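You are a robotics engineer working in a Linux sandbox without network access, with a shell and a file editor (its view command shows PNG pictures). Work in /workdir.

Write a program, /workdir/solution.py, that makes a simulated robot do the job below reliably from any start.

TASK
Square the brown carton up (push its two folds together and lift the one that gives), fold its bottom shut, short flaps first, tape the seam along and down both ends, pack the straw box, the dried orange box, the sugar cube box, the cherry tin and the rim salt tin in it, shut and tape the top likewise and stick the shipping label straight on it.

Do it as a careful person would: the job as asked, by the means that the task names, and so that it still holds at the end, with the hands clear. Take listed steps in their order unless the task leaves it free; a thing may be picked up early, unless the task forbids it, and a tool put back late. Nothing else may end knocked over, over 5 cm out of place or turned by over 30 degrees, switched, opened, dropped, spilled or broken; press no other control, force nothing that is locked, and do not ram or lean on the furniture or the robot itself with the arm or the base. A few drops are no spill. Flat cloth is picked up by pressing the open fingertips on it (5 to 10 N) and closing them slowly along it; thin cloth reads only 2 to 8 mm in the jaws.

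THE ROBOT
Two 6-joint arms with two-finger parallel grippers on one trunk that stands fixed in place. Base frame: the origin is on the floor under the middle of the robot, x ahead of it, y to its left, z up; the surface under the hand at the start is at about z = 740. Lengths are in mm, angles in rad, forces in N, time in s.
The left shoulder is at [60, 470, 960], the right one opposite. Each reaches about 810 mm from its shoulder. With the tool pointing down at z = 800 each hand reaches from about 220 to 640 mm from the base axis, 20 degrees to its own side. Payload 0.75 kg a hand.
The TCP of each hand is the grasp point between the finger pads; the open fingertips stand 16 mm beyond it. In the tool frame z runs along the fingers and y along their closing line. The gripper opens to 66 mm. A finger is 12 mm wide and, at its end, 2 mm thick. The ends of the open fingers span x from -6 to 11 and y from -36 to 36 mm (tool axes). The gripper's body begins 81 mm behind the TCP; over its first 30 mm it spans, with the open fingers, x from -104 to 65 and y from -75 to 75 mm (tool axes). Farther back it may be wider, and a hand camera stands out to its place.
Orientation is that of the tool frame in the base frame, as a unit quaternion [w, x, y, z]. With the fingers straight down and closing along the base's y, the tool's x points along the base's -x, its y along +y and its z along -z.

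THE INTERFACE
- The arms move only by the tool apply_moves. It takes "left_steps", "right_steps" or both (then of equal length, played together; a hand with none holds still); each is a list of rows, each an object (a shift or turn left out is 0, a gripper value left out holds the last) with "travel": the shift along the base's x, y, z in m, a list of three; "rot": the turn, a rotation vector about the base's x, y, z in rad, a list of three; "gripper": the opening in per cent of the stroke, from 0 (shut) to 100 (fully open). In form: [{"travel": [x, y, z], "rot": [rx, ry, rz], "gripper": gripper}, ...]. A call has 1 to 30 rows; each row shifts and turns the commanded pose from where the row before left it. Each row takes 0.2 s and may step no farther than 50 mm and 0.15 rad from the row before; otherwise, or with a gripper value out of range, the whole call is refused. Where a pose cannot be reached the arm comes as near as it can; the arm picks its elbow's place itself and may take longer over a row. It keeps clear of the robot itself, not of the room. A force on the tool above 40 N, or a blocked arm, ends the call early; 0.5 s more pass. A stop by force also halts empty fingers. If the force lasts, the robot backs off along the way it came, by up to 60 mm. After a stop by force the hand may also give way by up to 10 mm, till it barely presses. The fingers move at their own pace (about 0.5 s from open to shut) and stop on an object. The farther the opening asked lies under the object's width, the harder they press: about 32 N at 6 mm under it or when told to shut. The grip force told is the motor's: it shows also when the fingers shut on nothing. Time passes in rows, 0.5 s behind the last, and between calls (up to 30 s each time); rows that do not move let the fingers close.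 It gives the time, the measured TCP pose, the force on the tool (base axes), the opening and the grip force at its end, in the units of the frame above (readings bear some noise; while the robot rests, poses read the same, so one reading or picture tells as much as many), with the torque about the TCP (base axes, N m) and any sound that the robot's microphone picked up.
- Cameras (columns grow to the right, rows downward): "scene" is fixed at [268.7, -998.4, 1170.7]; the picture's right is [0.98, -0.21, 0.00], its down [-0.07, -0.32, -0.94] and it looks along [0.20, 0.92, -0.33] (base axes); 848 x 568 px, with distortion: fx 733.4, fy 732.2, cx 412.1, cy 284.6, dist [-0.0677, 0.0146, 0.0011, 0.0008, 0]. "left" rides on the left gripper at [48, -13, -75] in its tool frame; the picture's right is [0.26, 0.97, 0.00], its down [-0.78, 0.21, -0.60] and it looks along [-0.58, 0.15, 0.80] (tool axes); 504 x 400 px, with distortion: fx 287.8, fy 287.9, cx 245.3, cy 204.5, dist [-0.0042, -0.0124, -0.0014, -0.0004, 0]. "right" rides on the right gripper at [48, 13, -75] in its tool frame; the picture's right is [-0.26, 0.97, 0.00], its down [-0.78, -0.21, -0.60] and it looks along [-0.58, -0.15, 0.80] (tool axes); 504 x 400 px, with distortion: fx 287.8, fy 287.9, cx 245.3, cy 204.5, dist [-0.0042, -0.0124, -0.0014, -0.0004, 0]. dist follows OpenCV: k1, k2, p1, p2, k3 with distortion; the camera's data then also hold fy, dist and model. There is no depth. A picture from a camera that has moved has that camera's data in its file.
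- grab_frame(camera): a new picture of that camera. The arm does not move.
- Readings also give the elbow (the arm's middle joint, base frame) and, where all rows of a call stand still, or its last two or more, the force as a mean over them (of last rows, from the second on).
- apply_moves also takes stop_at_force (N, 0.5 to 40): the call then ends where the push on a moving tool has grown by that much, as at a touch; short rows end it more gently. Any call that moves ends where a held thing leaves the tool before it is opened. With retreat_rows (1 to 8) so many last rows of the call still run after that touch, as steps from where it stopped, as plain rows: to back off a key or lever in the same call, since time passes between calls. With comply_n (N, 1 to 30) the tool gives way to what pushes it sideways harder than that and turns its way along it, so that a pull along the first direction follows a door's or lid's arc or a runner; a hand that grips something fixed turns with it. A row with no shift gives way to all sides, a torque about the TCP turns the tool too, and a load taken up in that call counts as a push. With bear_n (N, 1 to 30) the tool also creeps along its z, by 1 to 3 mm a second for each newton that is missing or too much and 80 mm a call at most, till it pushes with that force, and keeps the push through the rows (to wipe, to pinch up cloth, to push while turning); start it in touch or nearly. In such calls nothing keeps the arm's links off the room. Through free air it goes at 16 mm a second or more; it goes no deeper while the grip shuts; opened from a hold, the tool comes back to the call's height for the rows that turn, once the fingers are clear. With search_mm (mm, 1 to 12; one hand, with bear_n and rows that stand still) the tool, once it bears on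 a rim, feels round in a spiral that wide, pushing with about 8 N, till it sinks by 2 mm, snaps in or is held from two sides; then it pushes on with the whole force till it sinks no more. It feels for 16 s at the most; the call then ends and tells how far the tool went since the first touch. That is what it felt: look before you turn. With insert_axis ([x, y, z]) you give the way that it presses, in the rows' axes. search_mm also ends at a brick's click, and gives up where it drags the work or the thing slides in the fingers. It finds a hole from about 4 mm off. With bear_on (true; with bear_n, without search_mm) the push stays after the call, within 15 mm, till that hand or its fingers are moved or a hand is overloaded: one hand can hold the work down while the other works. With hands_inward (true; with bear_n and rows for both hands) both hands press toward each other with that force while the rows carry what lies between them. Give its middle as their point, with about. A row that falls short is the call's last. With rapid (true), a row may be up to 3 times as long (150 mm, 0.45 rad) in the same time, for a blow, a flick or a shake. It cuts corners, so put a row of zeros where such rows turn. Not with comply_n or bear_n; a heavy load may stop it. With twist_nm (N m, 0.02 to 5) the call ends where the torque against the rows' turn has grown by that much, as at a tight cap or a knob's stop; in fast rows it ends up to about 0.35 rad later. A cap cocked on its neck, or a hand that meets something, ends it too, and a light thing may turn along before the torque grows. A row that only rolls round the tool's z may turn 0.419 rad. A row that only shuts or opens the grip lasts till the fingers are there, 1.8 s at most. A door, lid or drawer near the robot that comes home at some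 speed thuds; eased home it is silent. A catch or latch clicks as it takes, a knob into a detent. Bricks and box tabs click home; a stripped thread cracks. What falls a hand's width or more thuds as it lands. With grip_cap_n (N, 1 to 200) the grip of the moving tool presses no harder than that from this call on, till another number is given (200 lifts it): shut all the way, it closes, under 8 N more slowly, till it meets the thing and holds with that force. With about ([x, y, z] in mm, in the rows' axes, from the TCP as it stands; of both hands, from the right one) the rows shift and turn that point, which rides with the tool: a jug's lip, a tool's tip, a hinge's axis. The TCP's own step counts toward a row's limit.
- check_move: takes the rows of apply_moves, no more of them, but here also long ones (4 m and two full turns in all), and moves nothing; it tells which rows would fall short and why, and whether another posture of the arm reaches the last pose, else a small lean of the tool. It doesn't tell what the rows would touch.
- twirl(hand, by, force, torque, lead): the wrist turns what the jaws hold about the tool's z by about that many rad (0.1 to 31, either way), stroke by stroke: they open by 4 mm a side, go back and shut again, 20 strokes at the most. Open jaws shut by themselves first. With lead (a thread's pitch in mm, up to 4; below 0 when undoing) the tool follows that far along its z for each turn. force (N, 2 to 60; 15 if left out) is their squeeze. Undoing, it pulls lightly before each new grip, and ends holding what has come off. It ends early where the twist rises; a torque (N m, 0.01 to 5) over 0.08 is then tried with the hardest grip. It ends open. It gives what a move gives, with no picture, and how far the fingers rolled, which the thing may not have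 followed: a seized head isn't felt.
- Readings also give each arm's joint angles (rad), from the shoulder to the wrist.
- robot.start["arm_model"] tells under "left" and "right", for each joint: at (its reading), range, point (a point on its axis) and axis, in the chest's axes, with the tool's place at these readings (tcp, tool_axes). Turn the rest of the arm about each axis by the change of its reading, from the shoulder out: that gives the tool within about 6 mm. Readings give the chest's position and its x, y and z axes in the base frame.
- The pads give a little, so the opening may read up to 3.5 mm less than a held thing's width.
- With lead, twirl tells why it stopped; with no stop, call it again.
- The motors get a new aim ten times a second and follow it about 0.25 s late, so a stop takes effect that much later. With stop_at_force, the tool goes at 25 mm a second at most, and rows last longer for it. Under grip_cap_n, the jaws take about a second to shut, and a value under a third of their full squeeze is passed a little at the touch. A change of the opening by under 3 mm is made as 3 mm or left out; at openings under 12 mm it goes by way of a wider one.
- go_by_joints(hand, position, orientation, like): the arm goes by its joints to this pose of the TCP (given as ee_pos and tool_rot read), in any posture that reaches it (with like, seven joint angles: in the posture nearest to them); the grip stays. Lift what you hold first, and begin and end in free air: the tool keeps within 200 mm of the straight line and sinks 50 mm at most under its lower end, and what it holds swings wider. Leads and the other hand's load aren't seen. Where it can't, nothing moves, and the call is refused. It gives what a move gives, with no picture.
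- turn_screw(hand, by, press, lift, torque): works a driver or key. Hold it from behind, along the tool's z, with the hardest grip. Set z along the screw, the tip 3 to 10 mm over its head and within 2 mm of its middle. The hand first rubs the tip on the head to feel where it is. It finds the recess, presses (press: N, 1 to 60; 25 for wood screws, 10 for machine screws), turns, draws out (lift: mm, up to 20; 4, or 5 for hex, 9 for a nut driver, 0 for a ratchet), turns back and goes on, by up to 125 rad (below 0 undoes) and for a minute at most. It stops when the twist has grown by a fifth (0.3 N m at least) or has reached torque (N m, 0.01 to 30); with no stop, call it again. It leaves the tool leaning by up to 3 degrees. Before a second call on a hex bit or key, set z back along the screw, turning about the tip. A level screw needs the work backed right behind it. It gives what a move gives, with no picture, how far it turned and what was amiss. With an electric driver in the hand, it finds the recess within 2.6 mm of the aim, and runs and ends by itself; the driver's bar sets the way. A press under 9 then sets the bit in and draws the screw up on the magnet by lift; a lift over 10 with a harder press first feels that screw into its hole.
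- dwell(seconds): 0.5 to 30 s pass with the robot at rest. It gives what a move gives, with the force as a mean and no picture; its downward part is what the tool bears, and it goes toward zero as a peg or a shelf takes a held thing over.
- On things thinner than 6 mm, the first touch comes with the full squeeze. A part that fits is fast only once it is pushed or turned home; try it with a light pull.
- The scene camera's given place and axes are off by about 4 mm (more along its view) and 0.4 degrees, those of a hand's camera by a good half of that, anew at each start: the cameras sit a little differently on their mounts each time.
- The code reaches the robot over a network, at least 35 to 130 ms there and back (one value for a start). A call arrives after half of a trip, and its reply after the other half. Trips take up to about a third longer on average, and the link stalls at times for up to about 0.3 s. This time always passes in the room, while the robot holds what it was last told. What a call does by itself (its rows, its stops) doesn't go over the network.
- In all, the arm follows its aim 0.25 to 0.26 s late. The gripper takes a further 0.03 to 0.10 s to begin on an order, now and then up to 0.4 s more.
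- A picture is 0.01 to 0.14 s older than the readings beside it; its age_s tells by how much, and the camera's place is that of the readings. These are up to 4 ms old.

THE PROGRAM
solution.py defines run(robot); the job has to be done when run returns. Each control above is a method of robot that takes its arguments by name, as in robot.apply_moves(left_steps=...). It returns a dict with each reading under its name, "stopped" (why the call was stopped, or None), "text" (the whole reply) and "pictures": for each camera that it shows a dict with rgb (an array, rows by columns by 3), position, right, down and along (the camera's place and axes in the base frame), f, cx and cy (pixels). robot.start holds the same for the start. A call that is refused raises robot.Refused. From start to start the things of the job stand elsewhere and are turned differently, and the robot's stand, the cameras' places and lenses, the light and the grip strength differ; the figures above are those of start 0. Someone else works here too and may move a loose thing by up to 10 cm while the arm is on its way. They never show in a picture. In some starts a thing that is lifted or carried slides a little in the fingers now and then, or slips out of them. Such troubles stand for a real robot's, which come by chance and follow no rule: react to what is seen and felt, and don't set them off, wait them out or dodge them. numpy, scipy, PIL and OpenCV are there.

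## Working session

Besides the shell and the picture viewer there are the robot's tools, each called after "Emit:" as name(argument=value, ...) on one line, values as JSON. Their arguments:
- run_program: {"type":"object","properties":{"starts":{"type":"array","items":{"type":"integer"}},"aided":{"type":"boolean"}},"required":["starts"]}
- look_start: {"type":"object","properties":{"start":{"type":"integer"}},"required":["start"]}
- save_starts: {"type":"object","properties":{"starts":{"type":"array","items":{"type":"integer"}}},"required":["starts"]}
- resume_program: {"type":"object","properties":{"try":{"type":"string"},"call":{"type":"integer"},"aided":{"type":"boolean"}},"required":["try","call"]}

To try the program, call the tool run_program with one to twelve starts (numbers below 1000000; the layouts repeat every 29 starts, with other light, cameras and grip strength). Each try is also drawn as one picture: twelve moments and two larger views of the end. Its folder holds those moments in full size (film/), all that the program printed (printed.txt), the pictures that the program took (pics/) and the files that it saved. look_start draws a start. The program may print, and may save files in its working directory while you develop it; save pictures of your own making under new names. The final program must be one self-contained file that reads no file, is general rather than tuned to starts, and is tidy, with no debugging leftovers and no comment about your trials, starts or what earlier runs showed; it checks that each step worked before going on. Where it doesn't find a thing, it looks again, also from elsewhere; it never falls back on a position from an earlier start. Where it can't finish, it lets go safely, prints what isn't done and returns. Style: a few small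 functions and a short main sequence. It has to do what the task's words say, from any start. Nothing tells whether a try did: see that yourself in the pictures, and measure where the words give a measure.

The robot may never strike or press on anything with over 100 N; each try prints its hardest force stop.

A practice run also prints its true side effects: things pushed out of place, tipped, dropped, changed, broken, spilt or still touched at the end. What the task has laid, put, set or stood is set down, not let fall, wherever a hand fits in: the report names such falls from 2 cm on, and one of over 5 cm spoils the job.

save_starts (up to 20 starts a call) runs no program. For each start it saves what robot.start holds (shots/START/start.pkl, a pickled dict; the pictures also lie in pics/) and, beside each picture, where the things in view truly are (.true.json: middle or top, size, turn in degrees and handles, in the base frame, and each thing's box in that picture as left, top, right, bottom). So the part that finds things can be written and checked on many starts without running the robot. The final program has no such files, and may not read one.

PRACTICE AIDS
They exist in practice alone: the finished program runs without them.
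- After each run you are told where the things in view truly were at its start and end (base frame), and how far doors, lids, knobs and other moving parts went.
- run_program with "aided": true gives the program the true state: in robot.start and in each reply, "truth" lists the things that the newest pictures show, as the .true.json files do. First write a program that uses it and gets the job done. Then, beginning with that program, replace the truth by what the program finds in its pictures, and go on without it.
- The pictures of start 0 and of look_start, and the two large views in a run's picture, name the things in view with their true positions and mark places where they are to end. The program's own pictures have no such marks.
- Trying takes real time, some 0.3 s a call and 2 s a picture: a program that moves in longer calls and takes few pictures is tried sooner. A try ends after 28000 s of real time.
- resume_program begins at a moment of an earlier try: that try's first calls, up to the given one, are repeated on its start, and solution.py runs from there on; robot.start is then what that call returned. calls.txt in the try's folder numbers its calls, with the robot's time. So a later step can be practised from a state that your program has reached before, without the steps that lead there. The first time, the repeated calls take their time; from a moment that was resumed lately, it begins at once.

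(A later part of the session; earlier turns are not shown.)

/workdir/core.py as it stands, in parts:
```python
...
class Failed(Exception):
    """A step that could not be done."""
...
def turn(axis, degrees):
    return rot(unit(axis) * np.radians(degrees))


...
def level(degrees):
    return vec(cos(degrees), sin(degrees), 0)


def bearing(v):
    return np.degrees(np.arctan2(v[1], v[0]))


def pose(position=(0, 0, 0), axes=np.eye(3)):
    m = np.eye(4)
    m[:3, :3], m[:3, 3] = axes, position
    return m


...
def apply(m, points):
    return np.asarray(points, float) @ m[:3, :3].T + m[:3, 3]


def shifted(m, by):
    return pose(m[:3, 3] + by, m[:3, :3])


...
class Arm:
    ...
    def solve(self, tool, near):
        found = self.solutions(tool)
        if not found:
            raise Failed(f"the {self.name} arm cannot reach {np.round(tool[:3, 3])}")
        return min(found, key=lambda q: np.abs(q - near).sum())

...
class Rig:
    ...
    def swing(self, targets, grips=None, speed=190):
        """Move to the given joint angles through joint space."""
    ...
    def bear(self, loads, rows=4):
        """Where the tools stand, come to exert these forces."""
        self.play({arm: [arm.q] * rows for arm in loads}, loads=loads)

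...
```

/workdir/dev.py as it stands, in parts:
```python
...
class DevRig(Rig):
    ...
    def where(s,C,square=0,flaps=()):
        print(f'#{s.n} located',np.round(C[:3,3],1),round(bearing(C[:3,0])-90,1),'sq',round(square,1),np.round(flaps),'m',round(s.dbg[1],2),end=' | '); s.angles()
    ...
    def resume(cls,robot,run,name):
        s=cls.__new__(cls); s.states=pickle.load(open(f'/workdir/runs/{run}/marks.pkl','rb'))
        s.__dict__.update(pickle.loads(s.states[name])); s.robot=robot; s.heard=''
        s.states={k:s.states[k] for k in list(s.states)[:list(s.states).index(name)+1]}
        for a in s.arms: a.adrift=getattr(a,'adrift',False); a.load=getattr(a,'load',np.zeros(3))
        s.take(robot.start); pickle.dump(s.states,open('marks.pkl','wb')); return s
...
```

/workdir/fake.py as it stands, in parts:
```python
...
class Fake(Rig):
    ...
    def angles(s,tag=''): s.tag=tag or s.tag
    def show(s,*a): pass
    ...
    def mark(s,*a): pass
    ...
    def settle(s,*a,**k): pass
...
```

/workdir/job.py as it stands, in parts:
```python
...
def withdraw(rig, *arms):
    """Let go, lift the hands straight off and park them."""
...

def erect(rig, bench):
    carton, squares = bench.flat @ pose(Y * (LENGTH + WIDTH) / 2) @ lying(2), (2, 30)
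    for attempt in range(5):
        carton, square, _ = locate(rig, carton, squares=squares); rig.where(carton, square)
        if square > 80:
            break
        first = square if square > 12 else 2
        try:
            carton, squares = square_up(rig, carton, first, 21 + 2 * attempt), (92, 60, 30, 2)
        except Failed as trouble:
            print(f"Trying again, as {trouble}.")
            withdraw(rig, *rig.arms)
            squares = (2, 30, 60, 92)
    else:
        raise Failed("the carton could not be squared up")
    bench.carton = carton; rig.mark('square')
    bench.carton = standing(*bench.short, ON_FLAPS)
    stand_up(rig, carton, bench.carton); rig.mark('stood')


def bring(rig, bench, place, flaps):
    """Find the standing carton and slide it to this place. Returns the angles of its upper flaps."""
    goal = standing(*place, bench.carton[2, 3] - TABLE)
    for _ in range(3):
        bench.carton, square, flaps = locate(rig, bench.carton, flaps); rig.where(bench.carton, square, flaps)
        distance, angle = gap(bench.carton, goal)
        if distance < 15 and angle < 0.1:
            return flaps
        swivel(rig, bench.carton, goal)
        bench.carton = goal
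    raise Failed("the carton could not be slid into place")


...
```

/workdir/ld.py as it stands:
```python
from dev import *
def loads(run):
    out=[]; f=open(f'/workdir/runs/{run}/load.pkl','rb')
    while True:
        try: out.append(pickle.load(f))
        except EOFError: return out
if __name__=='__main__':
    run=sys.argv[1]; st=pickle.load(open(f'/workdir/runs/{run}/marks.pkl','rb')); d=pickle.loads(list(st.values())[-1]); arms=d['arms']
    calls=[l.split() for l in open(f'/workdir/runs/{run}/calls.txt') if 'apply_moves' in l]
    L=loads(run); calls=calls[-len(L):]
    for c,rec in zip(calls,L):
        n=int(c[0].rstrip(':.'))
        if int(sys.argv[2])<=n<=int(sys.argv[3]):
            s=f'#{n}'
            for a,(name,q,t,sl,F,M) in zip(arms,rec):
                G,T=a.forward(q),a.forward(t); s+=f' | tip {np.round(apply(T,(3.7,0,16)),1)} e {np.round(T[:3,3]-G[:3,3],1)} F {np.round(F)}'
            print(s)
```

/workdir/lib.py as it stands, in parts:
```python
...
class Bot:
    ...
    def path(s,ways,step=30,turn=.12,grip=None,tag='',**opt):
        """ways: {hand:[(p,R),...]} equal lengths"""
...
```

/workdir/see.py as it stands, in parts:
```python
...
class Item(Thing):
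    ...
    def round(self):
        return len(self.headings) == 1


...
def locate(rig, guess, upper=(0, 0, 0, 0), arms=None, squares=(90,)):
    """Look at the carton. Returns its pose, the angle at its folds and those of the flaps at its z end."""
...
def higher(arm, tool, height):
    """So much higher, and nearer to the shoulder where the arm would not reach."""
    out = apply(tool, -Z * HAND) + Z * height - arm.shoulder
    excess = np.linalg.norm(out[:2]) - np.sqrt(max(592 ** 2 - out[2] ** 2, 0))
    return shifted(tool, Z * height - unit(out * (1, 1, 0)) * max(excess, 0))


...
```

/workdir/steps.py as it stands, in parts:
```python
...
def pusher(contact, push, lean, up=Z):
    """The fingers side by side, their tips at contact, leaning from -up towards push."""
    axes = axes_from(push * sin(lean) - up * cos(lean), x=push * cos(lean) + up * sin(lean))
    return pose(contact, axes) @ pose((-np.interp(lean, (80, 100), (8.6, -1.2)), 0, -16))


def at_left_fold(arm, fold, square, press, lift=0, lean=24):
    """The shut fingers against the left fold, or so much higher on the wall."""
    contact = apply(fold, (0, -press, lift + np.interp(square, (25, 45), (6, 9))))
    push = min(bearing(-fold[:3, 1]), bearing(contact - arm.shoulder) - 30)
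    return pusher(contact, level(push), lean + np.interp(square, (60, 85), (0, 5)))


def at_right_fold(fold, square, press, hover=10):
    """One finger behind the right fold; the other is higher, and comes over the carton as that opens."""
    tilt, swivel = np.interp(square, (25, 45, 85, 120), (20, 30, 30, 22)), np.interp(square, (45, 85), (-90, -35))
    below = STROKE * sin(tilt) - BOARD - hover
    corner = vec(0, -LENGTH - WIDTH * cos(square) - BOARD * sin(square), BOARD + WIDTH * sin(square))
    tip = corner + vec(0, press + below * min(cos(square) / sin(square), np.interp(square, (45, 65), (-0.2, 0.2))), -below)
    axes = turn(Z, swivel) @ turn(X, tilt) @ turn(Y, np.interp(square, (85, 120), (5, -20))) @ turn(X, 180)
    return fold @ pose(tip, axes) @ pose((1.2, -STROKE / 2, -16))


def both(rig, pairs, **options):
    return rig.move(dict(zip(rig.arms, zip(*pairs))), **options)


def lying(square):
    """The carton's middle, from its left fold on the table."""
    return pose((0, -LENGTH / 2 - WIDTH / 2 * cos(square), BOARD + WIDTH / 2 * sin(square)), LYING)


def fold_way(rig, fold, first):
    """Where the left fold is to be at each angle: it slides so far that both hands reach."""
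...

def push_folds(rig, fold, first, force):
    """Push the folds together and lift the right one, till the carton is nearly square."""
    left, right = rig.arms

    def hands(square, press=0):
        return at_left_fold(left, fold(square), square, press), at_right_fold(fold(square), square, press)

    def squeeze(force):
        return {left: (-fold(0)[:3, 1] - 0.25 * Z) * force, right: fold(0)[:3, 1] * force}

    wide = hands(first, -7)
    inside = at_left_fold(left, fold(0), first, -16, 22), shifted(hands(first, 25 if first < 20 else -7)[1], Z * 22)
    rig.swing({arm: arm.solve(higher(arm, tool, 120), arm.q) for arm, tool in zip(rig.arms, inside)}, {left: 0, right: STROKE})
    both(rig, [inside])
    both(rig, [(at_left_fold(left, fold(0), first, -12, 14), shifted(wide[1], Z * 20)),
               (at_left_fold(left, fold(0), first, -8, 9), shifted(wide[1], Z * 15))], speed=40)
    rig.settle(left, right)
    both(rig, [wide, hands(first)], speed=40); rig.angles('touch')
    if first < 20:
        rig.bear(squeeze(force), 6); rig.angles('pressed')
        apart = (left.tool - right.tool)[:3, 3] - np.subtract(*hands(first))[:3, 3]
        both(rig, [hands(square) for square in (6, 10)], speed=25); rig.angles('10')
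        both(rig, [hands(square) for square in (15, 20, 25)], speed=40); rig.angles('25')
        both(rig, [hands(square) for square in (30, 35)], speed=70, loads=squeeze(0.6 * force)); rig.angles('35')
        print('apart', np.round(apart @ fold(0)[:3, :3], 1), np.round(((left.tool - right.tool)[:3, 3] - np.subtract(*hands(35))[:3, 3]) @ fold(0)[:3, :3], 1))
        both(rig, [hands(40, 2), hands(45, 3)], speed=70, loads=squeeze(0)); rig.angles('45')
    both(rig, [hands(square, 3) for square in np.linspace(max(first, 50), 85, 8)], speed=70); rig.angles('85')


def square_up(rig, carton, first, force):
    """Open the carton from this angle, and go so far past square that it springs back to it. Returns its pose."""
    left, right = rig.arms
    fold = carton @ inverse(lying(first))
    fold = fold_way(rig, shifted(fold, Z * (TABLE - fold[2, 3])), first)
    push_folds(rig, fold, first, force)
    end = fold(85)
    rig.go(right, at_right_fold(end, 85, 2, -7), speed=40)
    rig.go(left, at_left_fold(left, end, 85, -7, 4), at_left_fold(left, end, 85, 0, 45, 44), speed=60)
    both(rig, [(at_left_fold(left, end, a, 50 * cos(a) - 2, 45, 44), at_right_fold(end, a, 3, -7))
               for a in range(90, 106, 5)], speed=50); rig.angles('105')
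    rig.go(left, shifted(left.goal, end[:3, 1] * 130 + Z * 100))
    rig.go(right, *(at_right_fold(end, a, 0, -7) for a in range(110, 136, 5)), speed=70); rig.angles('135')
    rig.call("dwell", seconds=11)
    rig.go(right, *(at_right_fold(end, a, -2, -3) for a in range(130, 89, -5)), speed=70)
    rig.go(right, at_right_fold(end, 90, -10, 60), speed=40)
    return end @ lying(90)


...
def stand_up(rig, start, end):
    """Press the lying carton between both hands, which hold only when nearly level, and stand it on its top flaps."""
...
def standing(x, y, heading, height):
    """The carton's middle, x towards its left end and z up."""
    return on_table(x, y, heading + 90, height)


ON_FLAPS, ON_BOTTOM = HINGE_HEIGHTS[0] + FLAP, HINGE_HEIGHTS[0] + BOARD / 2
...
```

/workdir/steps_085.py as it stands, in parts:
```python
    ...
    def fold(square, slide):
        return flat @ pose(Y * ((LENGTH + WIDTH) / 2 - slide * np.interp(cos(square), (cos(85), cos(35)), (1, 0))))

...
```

View /workdir/runs/088_start12/film.png

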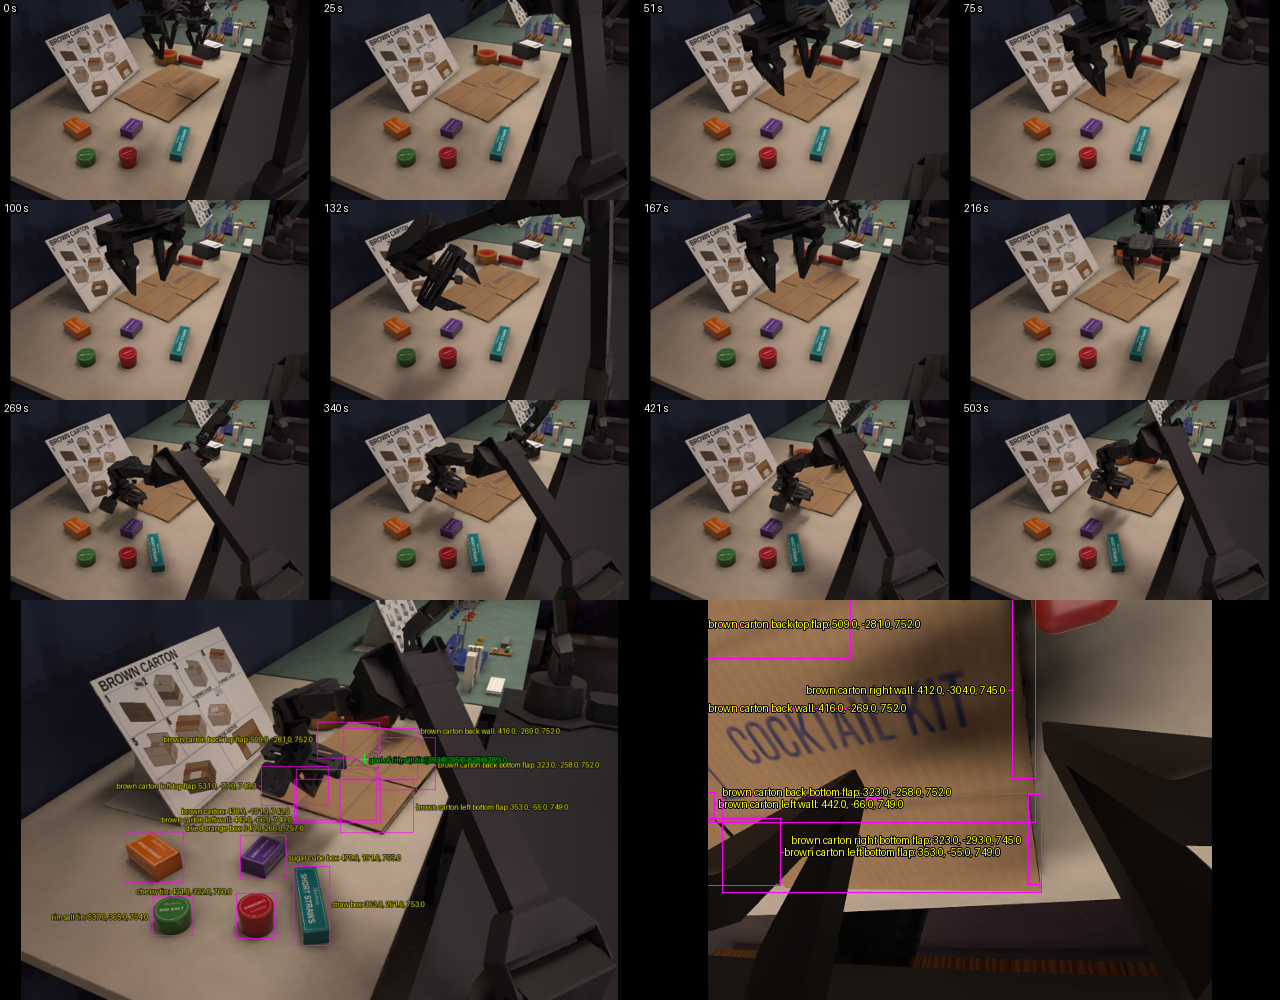

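```bash
cd /workdir && python3 ld.py 088_start12 129 141; python3 ld.py 088_start12 147 156;  python3 ld.py 088_start12 190 236 | cut -c1-200
```

```text
#129 | tip [516.   78.2 792.4] e [-1.2 -0.3  0.6] F [-14.   9.   2.] | tip [ 434.8 -349.1  798.8] e [ 0.3  1.  -2.1] F [1. 1. 4.]
#130 | tip [517.7  73.6 753.3] e [ 1.5 -1.1  2.4] F [-9.  7.  3.] | tip [ 434.6 -347.4  759.8] e [ 0.2  2.7 -0.1] F [1. 1. 4.]
#131 | tip [514.7  73.9 748.3] e [-1.4 -0.7 -2.5] F [ 17. -11.  -5.] | tip [ 435.7 -351.2  759.6] e [ 1.2 -1.1 -0.3] F [ 6.  3. -7.]
#132 | tip [515.4  76.  750.2] e [-0.7  1.3 -0.6] F [ 0. -1. -6.] | tip [ 434.4 -350.5  760.2] e [-0.1 -0.3  0.2] F [ 7.  3. -6.]
#133 | tip [517.1  75.7 754.6] e [1.  1.  3.8] F [-14.   9.   1.] | tip [ 435.  -349.9  761. ] e [0.4 0.3 1.1] F [ 6.  4. -5.]
#134 | tip [520.5  73.  749.8] e [4.8 0.4 7.9] F [-7.  6.  4.] | tip [ 434.7 -349.3  754. ] e [-0.2 -0.2  2.1] F [-4. -2.  8.]
#135 | tip [519.3  72.4 747.7] e [ 3.6 -0.2  5.8] F [-9.  6.  4.] | tip [ 434.9 -349.   753.7] e [0.2 0.1 1.8] F [-13.  -8.  14.]
#136 | tip [519.3  72.4 747.7] e [ 3.6 -0.2  5.8] F [-8.  6.  3.] | tip [ 435.3 -350.   753.2] e [ 0.5 -0.8  1.3] F [-14.  -4.  20.]
#137 | tip [519.3  72.4 747.7] e [ 3.6 -0.2  5.8] F [-7.  6.  4.] | tip [ 435.5 -350.1  753.3] e [ 0.7 -0.9  1.4] F [-16.  -9.  25.]
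#138 | tip [518.4  73.5 742.8] e [2.8 0.8 1. ] F [-2.  2. 10.] | tip [ 435.5 -350.1  753.3] e [ 0.7 -0.9  1.4] F [-16.  -7.  24.]
#139 | tip [518.2  73.2 743. ] e [2.6 0.5 1.1] F [-4.  3. 10.] | tip [ 435.9 -349.1  753.2] e [-1.1 -8.4  1.2] F [-20. -14.  24.]
#140 | tip [518.4  73.  743.5] e [2.7 0.3 1.7] F [ 6. -3.  5.] | tip [ 436.7 -346.8  753.2] e [-0.4 -6.   1.2] F [1. 2. 4.]
#141 | tip [518.2  73.2 743. ] e [-0.1  0.2 -0.6] F [-6.  4. -0.] | tip [ 436.8 -346.9  753.2] e [ 0.1 -0.1  0. ] F [1. 3. 5.]
#147 | tip [ 286.3  442.  1083.7] e [-0.1  0.7 -0.3] F [ 7. -1.  4.] | tip [ 287.8 -442.5 1084.8] e [ 1.2 -1.2  0.8] F [ 2.  0. -4.]
#148 | tip [515.8  79.1 793.3] e [-2.3 -0.4  1.5] F [-15.  10.   3.] | tip [ 434.2 -348.5  798.3] e [-1.5  0.6 -2.2] F [2. 1. 4.]
#149 | tip [519.7  72.4 755.5] e [ 2.5 -3.1  4.6] F [-6.  4.  3.] | tip [ 434.  -346.7  759.5] e [-1.7  2.4  0. ] F [2. 3. 3.]
#150 | tip [517.4  74.9 751.3] e [ 0.3 -0.8  0.5] F [ 16. -11.  -5.] | tip [ 434.6 -351.4  758. ] e [-1.1 -2.3 -1.5] F [2. 2. 3.]
#151 | tip [517.1  75.1 751. ] e [ 0.  -0.6  0.2] F [ 16. -11.  -5.] | tip [ 437.8 -349.1  760.1] e [2.1 0.1 0.6] F [-0. -2. -6.]
#152 | tip [517.4  74.9 752.2] e [ 0.4 -0.8  1.4] F [ 14. -10.  -4.] | tip [ 434.8 -346.8  759.8] e [-0.9  2.2  0.3] F [ 7.  2. -6.]
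#153 | tip [518.4  73.6 744.6] e [ 1.9 -0.2  2.8] F [-11.   8.   3.] | tip [ 435.  -347.8  753.7] e [-1.1  0.4  2.2] F [-11.  -4.  19.]
#154 | tip [519.3  73.1 745.2] e [ 2.7 -0.7  3.4] F [-10.   8.   4.] | tip [ 435.  -348.6  753.4] e [-0.9 -0.5  1.9] F [-23.  -7.  22.]
#155 | tip [519.3  73.1 745.2] e [ 2.7 -0.7  3.4] F [ 7. -4.  2.] | tip [ 435.  -348.1  753.5] e [-0.9  0.1  2. ] F [-4.  0.  9.]
#156 | tip [519.5  73.  745.2] e [ 0.2 -0.1  0. ] F [ 6. -4.  0.] | tip [ 435.1 -348.   753.9] e [0.1 0.1 0.4] F [-5. -0.  7.]
#190 | tip [505.8  55.2 743. ] e [-10.6 -17.3   1. ] F [-4.  4.  9.] | tip [ 441.8 -327.7  777.4] e [ 3.  12.3  4.7] F [ 0. -0. -4.]
#191 | tip [503.3  50.3 743.5] e [-13.1 -22.2   1.4] F [ 7. -5. 10.] | tip [ 443.9 -324.1  779.5] e [ 4.9 15.7  6.8] F [ 5. -0. -4.]
#192 | tip [501.   48.8 742.4] e [-15.2 -23.6   0.4] F [ 4. -3.  6.] | tip [ 442.  -320.9  780.8] e [ 3.2 18.8  8.1] F [-0.  1. -4.]
#193 | tip [497.4  44.2 742.7] e [-18.8 -28.2   0.6] F [-0.  0.  8.] | tip [ 442.3 -316.8  782.7] e [ 3.3 22.8 10. ] F [ 2.  0. -4.]
#194 | tip [494.1  39.  743. ] e [-22.  -33.3   0.8] F [ 8. -5.  8.] | tip [ 442.8 -314.9  783.5] e [ 3.8 24.7 10.7] F [ 0.  1. -2.]
#195 | tip [490.1  36.  743.1] e [-25.9 -36.3   0.9] F [-8.  7.  6.] | tip [ 443.  -311.8  784.2] e [ 3.9 27.7 11.4] F [-1. -0. -2.]
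#196 | tip [489.4  35.5 742.9] e [-26.6 -36.9   0.7] F [-11.  10.   6.] | tip [ 444.6 -310.3  771.1] e [ 5.6 29.  12.2] F [-6. -2.  5.]
#197 | tip [504.9  58.  743. ] e [-11.3 -14.6   1. ] F [-12.   2.   7.] | tip [ 446.9 -330.7  765. ] e [8.  9.2 6.3] F [0. 4. 5.]
#198 | tip [517.4  80.7 791.3] e [-0.6  2.1 -0.5] F [-2.  0. -5.] | tip [ 434.2 -352.2  796.2] e [-1.7 -2.3 -3.3] F [-0. -0. -4.]
#200 | tip [446.8  23.8 790.9] e [-0.3  1.  -0.9] F [ 13. -12.  -4.] | tip [ 392.7 -370.6  795.1] e [ 0.9  0.9 -1.7] F [-4.  0. -0.]
#201 | tip [446.5  17.9 753.8] e [-0.2 -0.9  3. ] F [-0.  0. -1.] | tip [ 400.8 -368.5  783.3] e [ 8.3  2.9 18.7] F [-2.  0.  7.]
#202 | tip [446.5  17.9 753.8] e [0. 0. 0.] F [ 0. -1.  0.] | tip [ 400.7 -368.4  784. ] e [-0.1  0.1  0.7] F [3. 1. 0.]
#203 | tip [443.4  21.3 994.4] e [-3.   3.4 -2.1] F [-13.  13.  -5.] | tip [ 400.7 -368.4  784. ] e [-0.1  0.1  0.7] F [ 3.  1. -1.]
#204 | tip [443.7  21.  994.6] e [-2.7  3.1 -2. ] F [-14.  14.  -7.] | tip [ 400.7 -368.4  784. ] e [0. 0. 0.] F [ 3.  1. -2.]
#205 | tip [444.2  20.8 994.3] e [-2.2  2.9 -2.2] F [-11.  11.  -4.] | tip [ 399.1 -366.8  995.1] e [-1.5  1.5  0.5] F [ 1.  0. -6.]
#208 | tip [ 285.6  442.6 1082.8] e [-0.8  1.3 -1.2] F [ 6. -1.  4.] | tip [ 288.1 -438.5 1084.2] e [1.5 2.5 0.2] F [ 1.  1. -5.]
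#210 | tip [441.   26.7 793.9] e [-2.9  1.6  2. ] F [-10.  10.   2.] | tip [ 390.6 -367.6  793.8] e [-4.7  2.5 -3.1] F [-3.  0.  2.]
#211 | tip [442.3  22.4 751. ] e [-1.3  1.3  0.1] F [-9. 10.  4.] | tip [ 394.  -367.3  761.4] e [-1.4  2.9 -1.4] F [1. 0. 6.]
#212 | tip [445.8  20.8 752.2] e [ 2.3 -0.3  1.4] F [-10.  11.   2.] | tip [ 394.3 -370.6  761.1] e [-1.  -0.4 -1.7] F [ 4.  2. -6.]
#213 | tip [442.9  19.3 751.2] e [-0.4 -1.8  0.3] F [ 3. -1.  3.] | tip [ 396.7 -370.4  764.4] e [ 1.1 -0.3  1.5] F [-3. -1. -6.]
#214 | tip [442.5  24.6 747.7] e [-0.9  3.4 -3. ] F [ 10. -10.  -6.] | tip [ 398.5 -370.5  765.7] e [ 2.9 -0.2  2.8] F [-7. -2.  3.]
#215 | tip [445.   23.2 743.2] e [1.7 4.1 1.4] F [-10.  12.   6.] | tip [ 397.2 -368.8  757. ] e [1.6 0.5 2.2] F [-6. -2.  5.]
#216 | tip [445.9  22.6 743.9] e [2.5 3.4 2.1] F [-9. 11.  7.] | tip [ 396.4 -370.6  754.5] e [ 0.8 -1.5 -0.4] F [2. 2. 4.]
#217 | tip [445.6  22.9 742.7] e [2.2 3.7 0.9] F [-9. 10.  6.] | tip [ 395.6 -370.3  753.4] e [ 0.  -1.1 -1.5] F [ 8.  1. -5.]
#218 | tip [445.8  22.6 743. ] e [2.5 3.5 1.2] F [-7. 10.  6.] | tip [ 394.6 -369.1  753.8] e [-0.9  0.2 -1. ] F [ 5.  0. -7.]
#219 | tip [445.6  22.  742.6] e [2.4 2.8 0.8] F [-13.  16.  16.] | tip [ 394.1 -369.1  753.7] e [-1.4  0.1 -1.2] F [ 4.  1. -5.]
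#220 | tip [445.9  21.3 742.5] e [2.7 2.2 0.7] F [-7. 10. 14.] | tip [ 396.6 -360.5  756.2] e [-0.1 -0.2  1.3] F [-6. -4.  1.]
#221 | tip [446.9  20.9 743.1] e [3.6 1.8 1.2] F [ 1. 11. 16.] | tip [ 398.7 -360.7  756.7] e [ 2.  -0.3  1.9] F [ -6. -14.   1.]
#222 | tip [446.9  20.9 743.1] e [3.6 1.8 1.2] F [ 0. 11. 16.] | tip [ 397.4 -359.8  767.6] e [ 0.7  0.5 -1.2] F [ -4. -12.  -7.]
#223 | tip [446.9  20.9 743.1] e [3.6 1.8 1.2] F [-0. 12. 16.] | tip [ 400.2 -361.1  757.3] e [ 3.4 -0.8  2.4] F [ -2. -16.   5.]
#224 | tip [447.6  21.9 742.6] e [4.2 2.8 0.8] F [-8. 10.  3.] | tip [ 398.8 -360.6  755.3] e [ 2.1 -0.3  0.4] F [-2. -5.  4.]
#225 | tip [443.4  26.4 790.2] e [-0.5  1.3 -1.6] F [-0.  1. -4.] | tip [ 397.2 -368.2  796.6] e [ 1.7  2.  -0.2] F [-2.  0. -6.]
#226 | tip [449.5  29.8 792.9] e [0.6 0.8 1.1] F [ 0. -1. -3.] | tip [ 400.7 -363.4  796.5] e [ 0.3  2.8 -0.3] F [-8. -2.  1.]
#227 | tip [448.3  24.8 752.3] e [-0.2 -0.3  1.4] F [-10.   9.   5.] | tip [ 399.2 -363.   764.2] e [-1.2  3.2 -1.6] F [ 2. -0.  4.]
#228 | tip [447.5  22.9 751.6] e [-0.8 -2.1  0.7] F [-8.  8.  3.] | tip [ 400.2 -367.2  766. ] e [-0.2 -1.1  0.1] F [ 5.  2. -6.]
#229 | tip [447.7  25.4 748.5] e [-0.7  0.3 -2.3] F [ 9. -9. -6.] | tip [ 399.7 -367.2  766. ] e [-0.6 -1.   0.1] F [ 6.  1. -6.]
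#230 | tip [448.1  25.1 751.7] e [-0.4  0.   0.9] F [ 12. -12.  -5.] | tip [ 398.8 -367.3  765.6] e [-1.5 -1.2 -0.2] F [ 5.  2. -6.]
#231 | tip [451.9  21.5 746.4] e [ 3.6 -1.5  4.5] F [-10.  11.   4.] | tip [ 399.3 -365.4  757.7] e [-1.2 -0.3 -0.2] F [ 0. -0.  4.]
#232 | tip [451.2  20.6 745.9] e [ 2.9 -2.4  3.9] F [-9.  9.  4.] | tip [ 400.  -363.9  757.8] e [-0.5  1.3 -0. ] F [-8. -2.  2.]
#233 | tip [451.2  20.6 745.9] e [ 2.9 -2.4  3.9] F [-9. 10.  4.] | tip [ 402.5 -365.6  758.6] e [ 1.9 -0.3  0.7] F [-10.  -1.   2.]
#234 | tip [451.2  20.6 745.9] e [ 2.9 -2.4  3.9] F [-8.  8.  4.] | tip [ 399.4 -366.1  757.3] e [-1.1 -0.9 -0.5] F [2. 1. 2.]
#235 | tip [452.3  19.5 745.8] e [ 3.9 -3.4  3.8] F [ 7. -4. 15.] | tip [ 399.4 -366.1  757.3] e [-1.1 -0.9 -0.5] F [3. 2. 2.]
#236 | tip [452.2  19.8 745.2] e [ 3.8 -3.1  3.3] F [ 6. -3. 15.] | tip [ 402.7 -361.3  757.2] e [ 1.  -4.9 -0.6] F [-8. -8.  4.]
```

```bash
cd /workdir && cp steps.py steps_088.py && python3 - <<'E'
s=open('steps.py').read()
a=s.index('def at_left_fold'); b=s.index('def both(')
s=s[:a]+'''def at_left_fold(arm, fold, square, press, lift=0, lean=24):
    """The shut fingers against the left fold, or so much higher on the wall."""
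    contact = apply(fold, (0, -press, lift + np.interp(square, (10, 25, 45), (4, 6, 9))))
    push = min(bearing(-fold[:3, 1]), bearing(contact - arm.shoulder) - 30)
    return pusher(contact, level(push), lean + np.interp(square, (60, 85), (0, 5)))


def at_right_fold(fold, square, press, hover=10):
    """One fingertip behind the right fold, the other finger over the carton."""
    tilt = np.interp(square, (15, 45, 85, 120), (20, 30, 30, 22))
    below = min(STROKE * sin(tilt) - BOARD - hover, np.interp(square, (6, 60), (2.5, 40)))
    corner = vec(0, -LENGTH - WIDTH * cos(square) - BOARD * sin(square), BOARD + WIDTH * sin(square))
    tip = corner + vec(0, press + below * min(cos(square) / sin(square), 0.25), -below)
    axes = turn(Z, -35) @ turn(X, tilt) @ turn(Y, np.interp(square, (85, 120), (5, -20))) @ turn(X, 180)
    return fold @ pose(tip, axes) @ pose((1.2, -STROKE / 2, -16))


'''+s[b:]
a=s.index('def push_folds'); b=s.index('def square_up')
s=s[:a]+'''def push_folds(rig, fold, first, force):
    """Push the folds together and lift the right one, till the carton is nearly square.

    A flat carton gives only to a push in line with its creases, so the left fingertips stand on the table."""
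    left, right = rig.arms
    across = fold(0)[:3, 1]

    def hands(square, press=0):
        return at_left_fold(left, fold(square), square, press), at_right_fold(fold(square), square, press)

    def squeeze(force, down):
        return {left: -across * 0.7 * force - Z * down, right: across * force}

    def apart():
        return across @ (left.tool - left.goal - right.tool + right.goal)[:3, 3]

    stop, wide = hands(first)[0], hands(first, -12)[1]
    over = at_left_fold(left, fold(0), first, -10, 24), shifted(hands(first, 20 if first < 20 else -12)[1], Z * 18)
    rig.swing({arm: arm.solve(higher(arm, tool, 120), arm.q) for arm, tool in zip(rig.arms, over)}, {left: 0, right: STROKE})
    both(rig, [over])
    both(rig, [(shifted(stop, across * 3 + Z * 14), shifted(wide, Z * 16)), (shifted(stop, Z * 10), shifted(wide, Z * 2))], speed=40)
    rig.settle(left, right, within=1.5)
    both(rig, [(stop, wide)], speed=15, loads=squeeze(0, 10 * (first < 20))); rig.angles('down'); rig.show()
    both(rig, [hands(first)], speed=40)
    if first < 20:
        rig.bear(squeeze(force, 10), 5); rig.angles('pressed'); rig.show(); print('apart', round(apart(), 1))
        both(rig, [hands(square) for square in (6, 10)], speed=25); rig.angles('10'); print('apart', round(apart(), 1))
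        both(rig, [hands(square) for square in (15, 20, 25)], speed=50, loads=squeeze(0.7 * force, 3)); rig.angles('25'); print('apart', round(apart(), 1))
        both(rig, [hands(square) for square in (30, 35)], speed=70, loads=squeeze(10, 3)); rig.angles('35'); rig.show(); print('apart', round(apart(), 1))
        if not -16 < apart() < 8:
            both(rig, [hands(square) for square in (25, 10, 4)], speed=70, loads=squeeze(0, 0))
            raise Failed("the carton's folds did not give")
        both(rig, [hands(40, 2), hands(45, 3)], speed=70, loads=squeeze(0, 0)); rig.angles('45')
    both(rig, [hands(square, 3) for square in np.linspace(max(first, 50), 85, 8)], speed=70); rig.angles('85')


'''+s[b:]
s=s.replace("fold = fold_way(rig, shifted(fold, Z * (TABLE - fold[2, 3])), first)","fold = fold_way(rig, fold @ pose((0, 5, TABLE - fold[2, 3])), first)")
open('steps.py','w').write(s)
s=open('job.py').read()
a=s.index('def erect'); b=s.index('def bring')
s=s[:a]+'''def erect(rig, bench):
    carton, squares = bench.flat @ pose(Y * (LENGTH + WIDTH) / 2) @ lying(2), (2, 30)
    for force in 16, 19, 22, 24, 26, None:
        carton, square, _ = locate(rig, carton, squares=squares); rig.where(carton, square)
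        if square > 80:
            break
        if not force:
            raise Failed("the carton could not be squared up")
        try:
            carton, squares = square_up(rig, carton, square if square > 12 else 2, force), (92, 60, 30, 2)
        except Failed as trouble:
            print(f"Trying again, as {trouble}.")
            withdraw(rig, *rig.arms)
            squares = (2, 30, 60, 92)
    bench.carton = carton; rig.mark('square')
    bench.carton = standing(*bench.short, ON_FLAPS)
    stand_up(rig, carton, bench.carton); rig.mark('stood')


'''+s[b:]
open('job.py','w').write(s)
E
cat t15.py; cat fake.py | head -80
```

```text
from fake import *
import job,see
from job import *
def stub(g):
    def find(s,views,t=0): s.dbg=0,0,0; s.pose=on_table(*s.pose[:2,3],bearing(s.pose[:3,0]),s.floor); return True
    Thing.find=find
    Fake.look=lambda s,arm=None:None
    def item(s,it,tag,arm=None,grip=None):
        s.tag=it.name[:3]+'-'+tag
        if tag=='seen': s.O.pop(it.name,0); s.cur=it
        
    Fake.item=item; Fake.where=Fake.tp=lambda *a:0; Fake.dbg=0
    Fake.gun=lambda s,t:(setattr(s,'tag','gun-'+t),s.skip.update(('roll','handle','nose')) if t!='let go' else s.skip.clear())
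    def mark(s,n): s.tag='after-'+n
    Fake.mark=mark
    Fake.width=lambda s,arm:s.cur.size[1]
    def loc(rig,guess,upper=(0,0,0,0),arms=None,squares=(90,)):
        arms=arms or rig.arms; t=rig.tag; rig.tag='locate'
        for back,aside in((60,230),(130,120))[:3-len(arms)]:
            rig.swing({arm: aim_camera(arm, guess[:3, 3], [(-back - more, (aside + more) * arm.side, 330) for more in (0, 50, 100)]) for arm in arms})
        rig.tag='after-locate-'+t
        return guess,squares[0],upper
    job.locate=loc; job.gun_in_hand=lambda rig:pose((-52,-16,-4),turn(Y,-47)@turn(X,180))
def whole(g):
    stub(g); b=Bench.__new__(Bench); b.items,b.gun,b.label,b.flat=things_of(g.i); b.plan(g); b.gun_home=b.gun.pose
    make_room(g,b); erect(g,b); close_end(g,b); turn_upright(g,b)
    for it in b.items:
        g.O['carton']=upright_solid(b.carton); g.O['carton']=(g.O['carton'][0]@pose(Z*-200),(1,1,1)); pack(g,b,b.carton,it)
    g.O.pop('carton'); close_end(g,b)
def one(i):
    import io,contextlib
    with contextlib.redirect_stdout(io.StringIO()): return check(whole,[i],6,True)
if __name__=='__main__':
    import multiprocessing as mp; B={}
    for b in mp.Pool(2).map(one,[int(a) for a in sys.argv[1:]] or range(29),1):
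        for k,v in b.items(): B.setdefault(k,[]).extend(v)
    for k,v in B.items():
        if 'carton' not in k and 'handle/take' not in k and 'arms/fold_long' not in k: print('  ',k,' '.join(v[:12]),f'(+{len(v)-12})' if len(v)>12 else '')
"""offline reach + collision check"""
from lay import *
from scipy.spatial.distance import cdist
import functools
def boxpts(lo,hi,n=(3,3,2)): return np.stack(np.meshgrid(*[np.linspace(a,b,k) for a,b,k in zip(lo,hi,n)],indexing='ij'),-1).reshape(-1,3)
@functools.cache
def handpts(w):
    P=[boxpts((-22,-75,-105),(22,75,-78),(2,7,2)),boxpts((45,-30,-97),(65,30,-75),(2,3,2)),boxpts((-103,-22,-135),(-60,22,-98),(3,3,3)),boxpts((-30,-30,-200),(30,30,-105),(2,2,4))]
    for s in(1,-1):
        for z,xs,t in((16,(-1.2,8.6),2),(-6,(-7,12.9),11.7),(-28,(-17,20),17),(-50,(-27,27),20),(-78,(-27,27),20)):
            P.append([(x,s*(w/2+y),z) for x in xs for y in(0,t)])
    return np.vstack(P)
def sd(P,M,size):
    q=np.abs(apply(inverse(M),P))-np.array(size)/2
    return np.linalg.norm(np.maximum(q,0),axis=-1)+np.minimum(q.max(-1),0)
def obstacles(i):
    t=truth(i); F=on_table(*flat(t)); O={}
    for k,v in t.items():
        if 'carton' in k or 'label' in k or 'gun' in k: continue
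        O[k]=(pose(v['centre'],turn(Z,v['yaw'])),v['size'])
    l=t['shipping label']; M=pose(l['centre'],turn(Z,l['yaw']+90))
    O['label']=(M,(114,76,2)); O['feeder']=(M@pose((26,0,-38)),(106,100,74))
    G=F@pose((39,-313,29),turn(Z,5))
    if os.path.exists('/workdir/guns.pkl'):
        g=pickle.load(open('/workdir/guns.pkl','rb')).get(i)
        if g is not None: G=pose(g['centre'],turn(Z,g['yaw']))
    O['roll']=(G@pose((36.5,9.5,-2)),(100,100,54)); O['handle']=(G@pose((-88,-17,0)),(130,20,36)); O['nose']=(G@pose((115,-35,0)),(80,56,58))
    O['platform']=(pose((32,0,683)),(300,1600,300)); O['table']=(pose((600,0,690)),(700,2000,100))
    O['leaflet']=(F@pose((215+45,-50,120),turn(Y,22)),(4,330,260))
    return O,F,G
class Fake(Rig):
    def __init__(s,i):
        s.i=i; s.O,s.F,s.G=obstacles(i); s.left,s.right=s.arms=Arm('left',1),Arm('right',-1); s.mem={}; s.tag=''; s.near={}; s.skip=set(); s.worst={}; s.held={}
        for a in s.arms: a.q=a.read=parked(a); a.w=66
    def resync(s,a): pass
    def angles(s,tag=''): s.tag=tag or s.tag
    def show(s,*a): pass
    def snap(s,*a,**k): pass
    def mark(s,*a): pass
    def call(s,*a,**k): pass
    def settle(s,*a,**k): pass
    def jump(s,arm,q): arm.q=arm.read=q
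    def width(s,arm): return arm.w
    def body(s,arm):
        T,pts,_=arm.chain(arm.q); sh,el,wr=pts[0],pts[2],pts[3]
        H=apply(T,handpts(arm.w)); A=np.vstack([np.linspace(wr,el,7),np.linspace(el,sh,6)[1:4]])
        if arm in s.held: H=np.vstack([H,apply(T,s.held[arm])])
        return np.vstack([H,A]),np.r_[np.zeros(len(H)),np.full(len(A),38)]
    def note(s,k,d):
        k=k+'/'+s.fn
        if d<s.near.get(k,(1e9,))[0]: s.near[k]=(d,s.tag)
    def play(s,tracks,grips=None,loads=None,**o):
        for a,w in (grips or {}).items(): a.w=w
        f=sys._getframe(1)
        while f.f_code.co_name in('move','go','swing','grip','bear','both','above','press','lift','roll','<genexpr>'): f=f.f_back
        s.fn=f.f_code.co_name; O=[(k,inverse(M),np.array(z)/2) for k,(M,z) in s.O.items() if k not in s.skip]
        Rm=np.array([o[1][:3,:3].T for o in O]); Tm=np.array([o[1][:3,3] for o in O])[:,None]; Hm=np.array([o[2] for o in O])[:,None]; B={}
        for i in range(max(map(len,tracks.values()))):
            for a,tr in tracks.items():
                q=tr[min(i,len(tr)-1)]; s.note(a.name[0]+'-jointstep',15-np.abs(q-a.q).max()*30); a.q=a.read=q
                P,r=B[a]=s.body(a); D=np.abs(P@Rm+Tm)-Hm; E=np.maximum(D,0); D=(np.sqrt((E*E).sum(-1))+np.minimum(D.max(-1),0)-r).min(1)
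                for (k,_,_),d in zip(O,D):
                    if d<20: s.note(a.name[0]+'-'+k,d+(10 if k=='table' else 0))
                s.note(a.name[0]+'-reach',605-np.linalg.norm(a.chain(q)[1][3]-a.shoulder))
                s.note(a.name[0]+'-range',np.degrees(min((q-LOW).min(),(HIGH-q).min())))
            (P,r),(Q,u)=[B[a] if a in B else B.setdefault(a,s.body(a)) for a in s.arms]
            if P[:,1].min()-Q[:,1].max()<100: s.note('arms',(cdist(P,Q)-r[:,None]-u).min()-8)
        return True
def check(fn,layouts=range(29),lim=8,quiet=False):
    B={}
    for i in layouts:
        g=Fake(i)
        try: fn(g)
        except Failed as e: B.setdefault(f'FAIL@{g.tag}:{str(e)[:14]}',[]).append(str(i))
        for k,(d,t) in g.near.items():
            if d<lim: B.setdefault(f'{k}@{t}',[]).append(f'{i}:{d:.0f}')
    if not quiet:
        for k,v in B.items(): print('  ',k,' '.join(v[:12]),f'(+{len(v)-12})' if len(v)>12 else '')
    return B
```

```bash
cd /workdir && cat > solution.py <<'E'
import sys; sys.path.insert(0,'/workdir')
from gun import *
from job import *
def run(robot):
    g=DevRig.resume(robot,'087_start11','cleared'); b=g.mem['bench']
    erect(g,b)
E
OMP_NUM_THREADS=1 OPENBLAS_NUM_THREADS=1 python3 t15.py 2>&1 | cut -c1-200
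```

```text
   r-handle/push_folds@after-locate-after-cleared 4:3 
   r-platform/flip@above 5:0 24:0 
   l-jointstep/pick_up@dri-gripped 6:2 
   r-jointstep/push_folds@after-locate-after-cleared 6:-79 
   r-range/push_folds@after-locate-after-cleared 6:5 
   r-jointstep/square_up@85 6:-78 
   r-range/square_up@85 6:5 
   r-handle/flip@above 7:4 
   l-leaflet/pick_up@rim-seen 10:0 
   l-leaflet/pick_up@sug-gripped 11:-2 
   r-range/push_folds@35 11:5 
   r-roll/push_folds@down 11:-13 
   l-range/push_folds@45 12:6 
   r-leaflet/pick_up@sug-seen 19:-2 
   r-handle/push_folds@down 21:-6 
   l-leaflet/pick_up@sug-seen 22:4 27:2 
   r-roll/push_folds@after-locate-after-cleared 24:-8 28:-2 
   r-roll/flip@down 24:-13 
   l-range/pick_up@rim-seen 26:5 
```

Emit:
resume_program(try="087_start11", call=72, aided=true)

```text
start 11: the program crashed; ended at 305 s after 87 calls; force stops 5, the hardest at 53 N; side effects: none; picture: runs/089_start11/film.png
truly, at the start (base frame, mm): straw box middle [314.0, 294.0, 753.0], turned 51.0 degrees; brown carton inside top [317.0, -9.0, 828.0], turned -63.0 degrees; dried orange box middle [441.0, 288.0, 757.0], turned -171.0 degrees; sugar cube box middle [576.0, 175.0, 755.0], turned 166.0 degrees; cherry tin middle [422.0, 422.0, 760.0], turned -68.0 degrees; rim salt tin middle [553.0, 364.0, 754.0], turned -127.0 degrees; shipping label middle [564.0, -554.0, 815.0], turned -58.0 degrees; brown carton back bottom flap middle [350.0, -183.0, 752.0], turned to 0.0 degrees (shut 90.0, open 0.0); brown carton back wall middle [433.0, -140.0, 752.0], turned to 178.0 degrees (shut 90.0, open 0.0); brown carton front bottom flap middle [273.0, -31.0, 742.0], turned to 0.0 degrees (shut 90.0, open 0.0); brown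 carton left bottom flap middle [261.0, 2.0, 749.0], turned to 0.0 degrees (shut 90.0, open 0.0); brown carton left wall middle [341.0, 43.0, 749.0], turned to 2.0 degrees (shut 90.0, open 0.0); brown carton right bottom flap middle [369.0, -212.0, 745.0], turned to -0.0 degrees (shut 90.0, open 0.0); brown carton back top flap middle [517.0, -98.0, 752.0], turned to 0.0 degrees (shut 90.0, open 0.0); brown carton front top flap middle [441.0, 54.0, 742.0], turned to 0.0 degrees (shut 90.0, open 0.0); brown carton left top flap middle [421.0, 83.0, 749.0], turned to 0.0 degrees (shut 90.0, open 0.0)
truly, at the end (base frame, mm): brown carton middle [374.0, 34.0, 742.0], turned -68.0 degrees; straw box middle [314.0, 294.0, 753.0], turned 51.0 degrees; brown carton inside top [332.0, 17.0, 828.0], turned -68.0 degrees; dried orange box middle [441.0, 288.0, 757.0], turned -171.0 degrees; sugar cube box middle [483.0, 195.0, 755.0], turned 119.0 degrees; cherry tin middle [422.0, 422.0, 760.0], turned -68.0 degrees; rim salt tin middle [553.0, 364.0, 754.0], turned -127.0 degrees; shipping label middle [564.0, -554.0, 815.0], turned -58.0 degrees; brown carton right bottom flap middle [366.0, -190.0, 745.0], turned to -0.0 degrees (shut 90.0, open 0.0); brown carton left wall middle [361.0, 66.0, 749.0], turned to 2.0 degrees (shut 90.0, open 0.0); brown carton back bottom flap middle [349.0, -159.0, 752.0], turned to 0.0 degrees (shut 90.0, open 0.0); brown carton left top flap middle [445.0, 99.0, 749.0], turned to 0.0 degrees (shut 90.0, open 0.0); brown carton right wall middle [450.0, -157.0, 745.0], turned to 2.0 degrees (shut 90.0, open 0.0); brown carton back wall middle [437.0, -124.0, 752.0], turned to 178.0 degrees (shut 90.0, open 0.0); brown carton left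 bottom flap middle [277.0, 33.0, 749.0], turned to 0.0 degrees (shut 90.0, open 0.0); brown carton front top flap middle [461.0, 68.0, 742.0], turned to 0.0 degrees (shut 90.0, open 0.0)
truly, parts that move: brown carton back bottom flap turns from 90 (shut) to 0 (open) degrees: 0 at the start, 0 to 0 on the way, 0 at the end; brown carton back wall turns from 90 (shut) to 0 (open) degrees: 178 at the start, 178 to 178 on the way, 178 at the end; brown carton front bottom flap turns from 90 (shut) to 0 (open) degrees: 0 at the start, 0 to 0.1 on the way, 0 at the end; brown carton left bottom flap turns from 90 (shut) to 0 (open) degrees: 0 at the start, 0 to 0 on the way, 0 at the end; brown carton left wall turns from 90 (shut) to 0 (open) degrees: 2 at the start, 2 to 2 on the way, 2 at the end; brown carton right bottom flap turns from 90 (shut) to 0 (open) degrees: -0 at the start, -0 to -0 on the way, -0 at the end; brown carton back top flap turns from 90 (shut) to 0 (open) degrees: 0 at the start, 0 to 0 on the way, 0 at the end; brown carton front top flap turns from 90 (shut) to 0 (open) degrees: 0 at the start, 0 to 0 on the way, 0 at the end
.2 746.1] 25.8 sq 1.7 [] m 0.85 | #109  front [361.0, 20.0, 742.0] -65.0 0 in [321.0, 1.0, 828.0] -65.0 lw=2.0
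#116 down =
#116  l p[302 150 759] e[-0.2 -1.5  3.6] er[-0.5 -0.1 -0.6] F[-10  15  30] w0.0 q[0.8 0.5 2.2 1.  0.3 1.5]
#116  r p[ 494 -217  773] e[ 0.2  0.7 -0.4] er[-0.2  0.1 -0.2] F[-10  -4   2] w66.1 q[ 0.4  0.7  1.5  0.5  0.9 -2.9]
  #117 >> ['stopped in row 2 (left hand): the force on the tool passed its limit at 40 N (the readings are from after the stop); the commanded pose is now the measured one']
Trying again, as a move was cut short: stopped in row 2 (left hand): the force on the tool passed its limit at 40 N (the readings are from after the stop); the commanded pose is now the measured one.
#127 located [399.3 -46.3 746.1] 23.9 sq 1.7 [] m 0.82 | #127  front [368.0, 27.0, 742.0] -67.0 0 in [327.0, 9.0, 828.0] -67.0 lw=2.0
  #132 >> ['stopped in row 4 (left hand): the force on the tool passed its limit at 41 N (the readings are from after the stop); the commanded pose is now the measured one']
Trying again, as a move was cut short: stopped in row 4 (left hand): the force on the tool passed its limit at 41 N (the readings are from after the stop); the commanded pose is now the measured one.
#142 located [399.4 -46.6 746.1] 23.9 sq 1.7 [] m 0.89 | #142  =
#147 down =
#147  l p[311 159 758] e[-1.5 -0.6  3.2] er[-0.2  0.1 -0.5] F[-10  16  32] w0.0 q[0.8 0.5 2.2 1.  0.3 1.5]
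#147  r p[ 494 -213  775] e[1.  2.3 1.7] er[ 0.3  0.  -0.2] F[-5 -3  4] w66.1 q[ 0.4  0.7  1.5  0.5  0.8 -2.9]
  #149 >> ['stopped in row 5 (left hand): the force on the tool passed its limit at 41 N (the readings are from after the stop); the commanded pose is now the measured one']
Trying again, as a move was cut short: stopped in row 5 (left hand): the force on the tool passed its limit at 41 N (the readings are from after the stop); the commanded pose is now the measured one.
#159 located [403.7 -40.4 746.2] 22.5 sq 1.7 [] m 0.91 | #159  front [374.0, 34.0, 742.0] -68.0 0 in [332.0, 17.0, 828.0] -68.0 lw=2.0
Traceback (most recent call last):
  File "solution.py", line 6, in run
    erect(g,b)
    ~~~~~^^^^^
  File "/workdir/job.py", line 211, in erect
    raise Failed("the carton could not be squared up")
core.Failed: the carton could not be squared up
```

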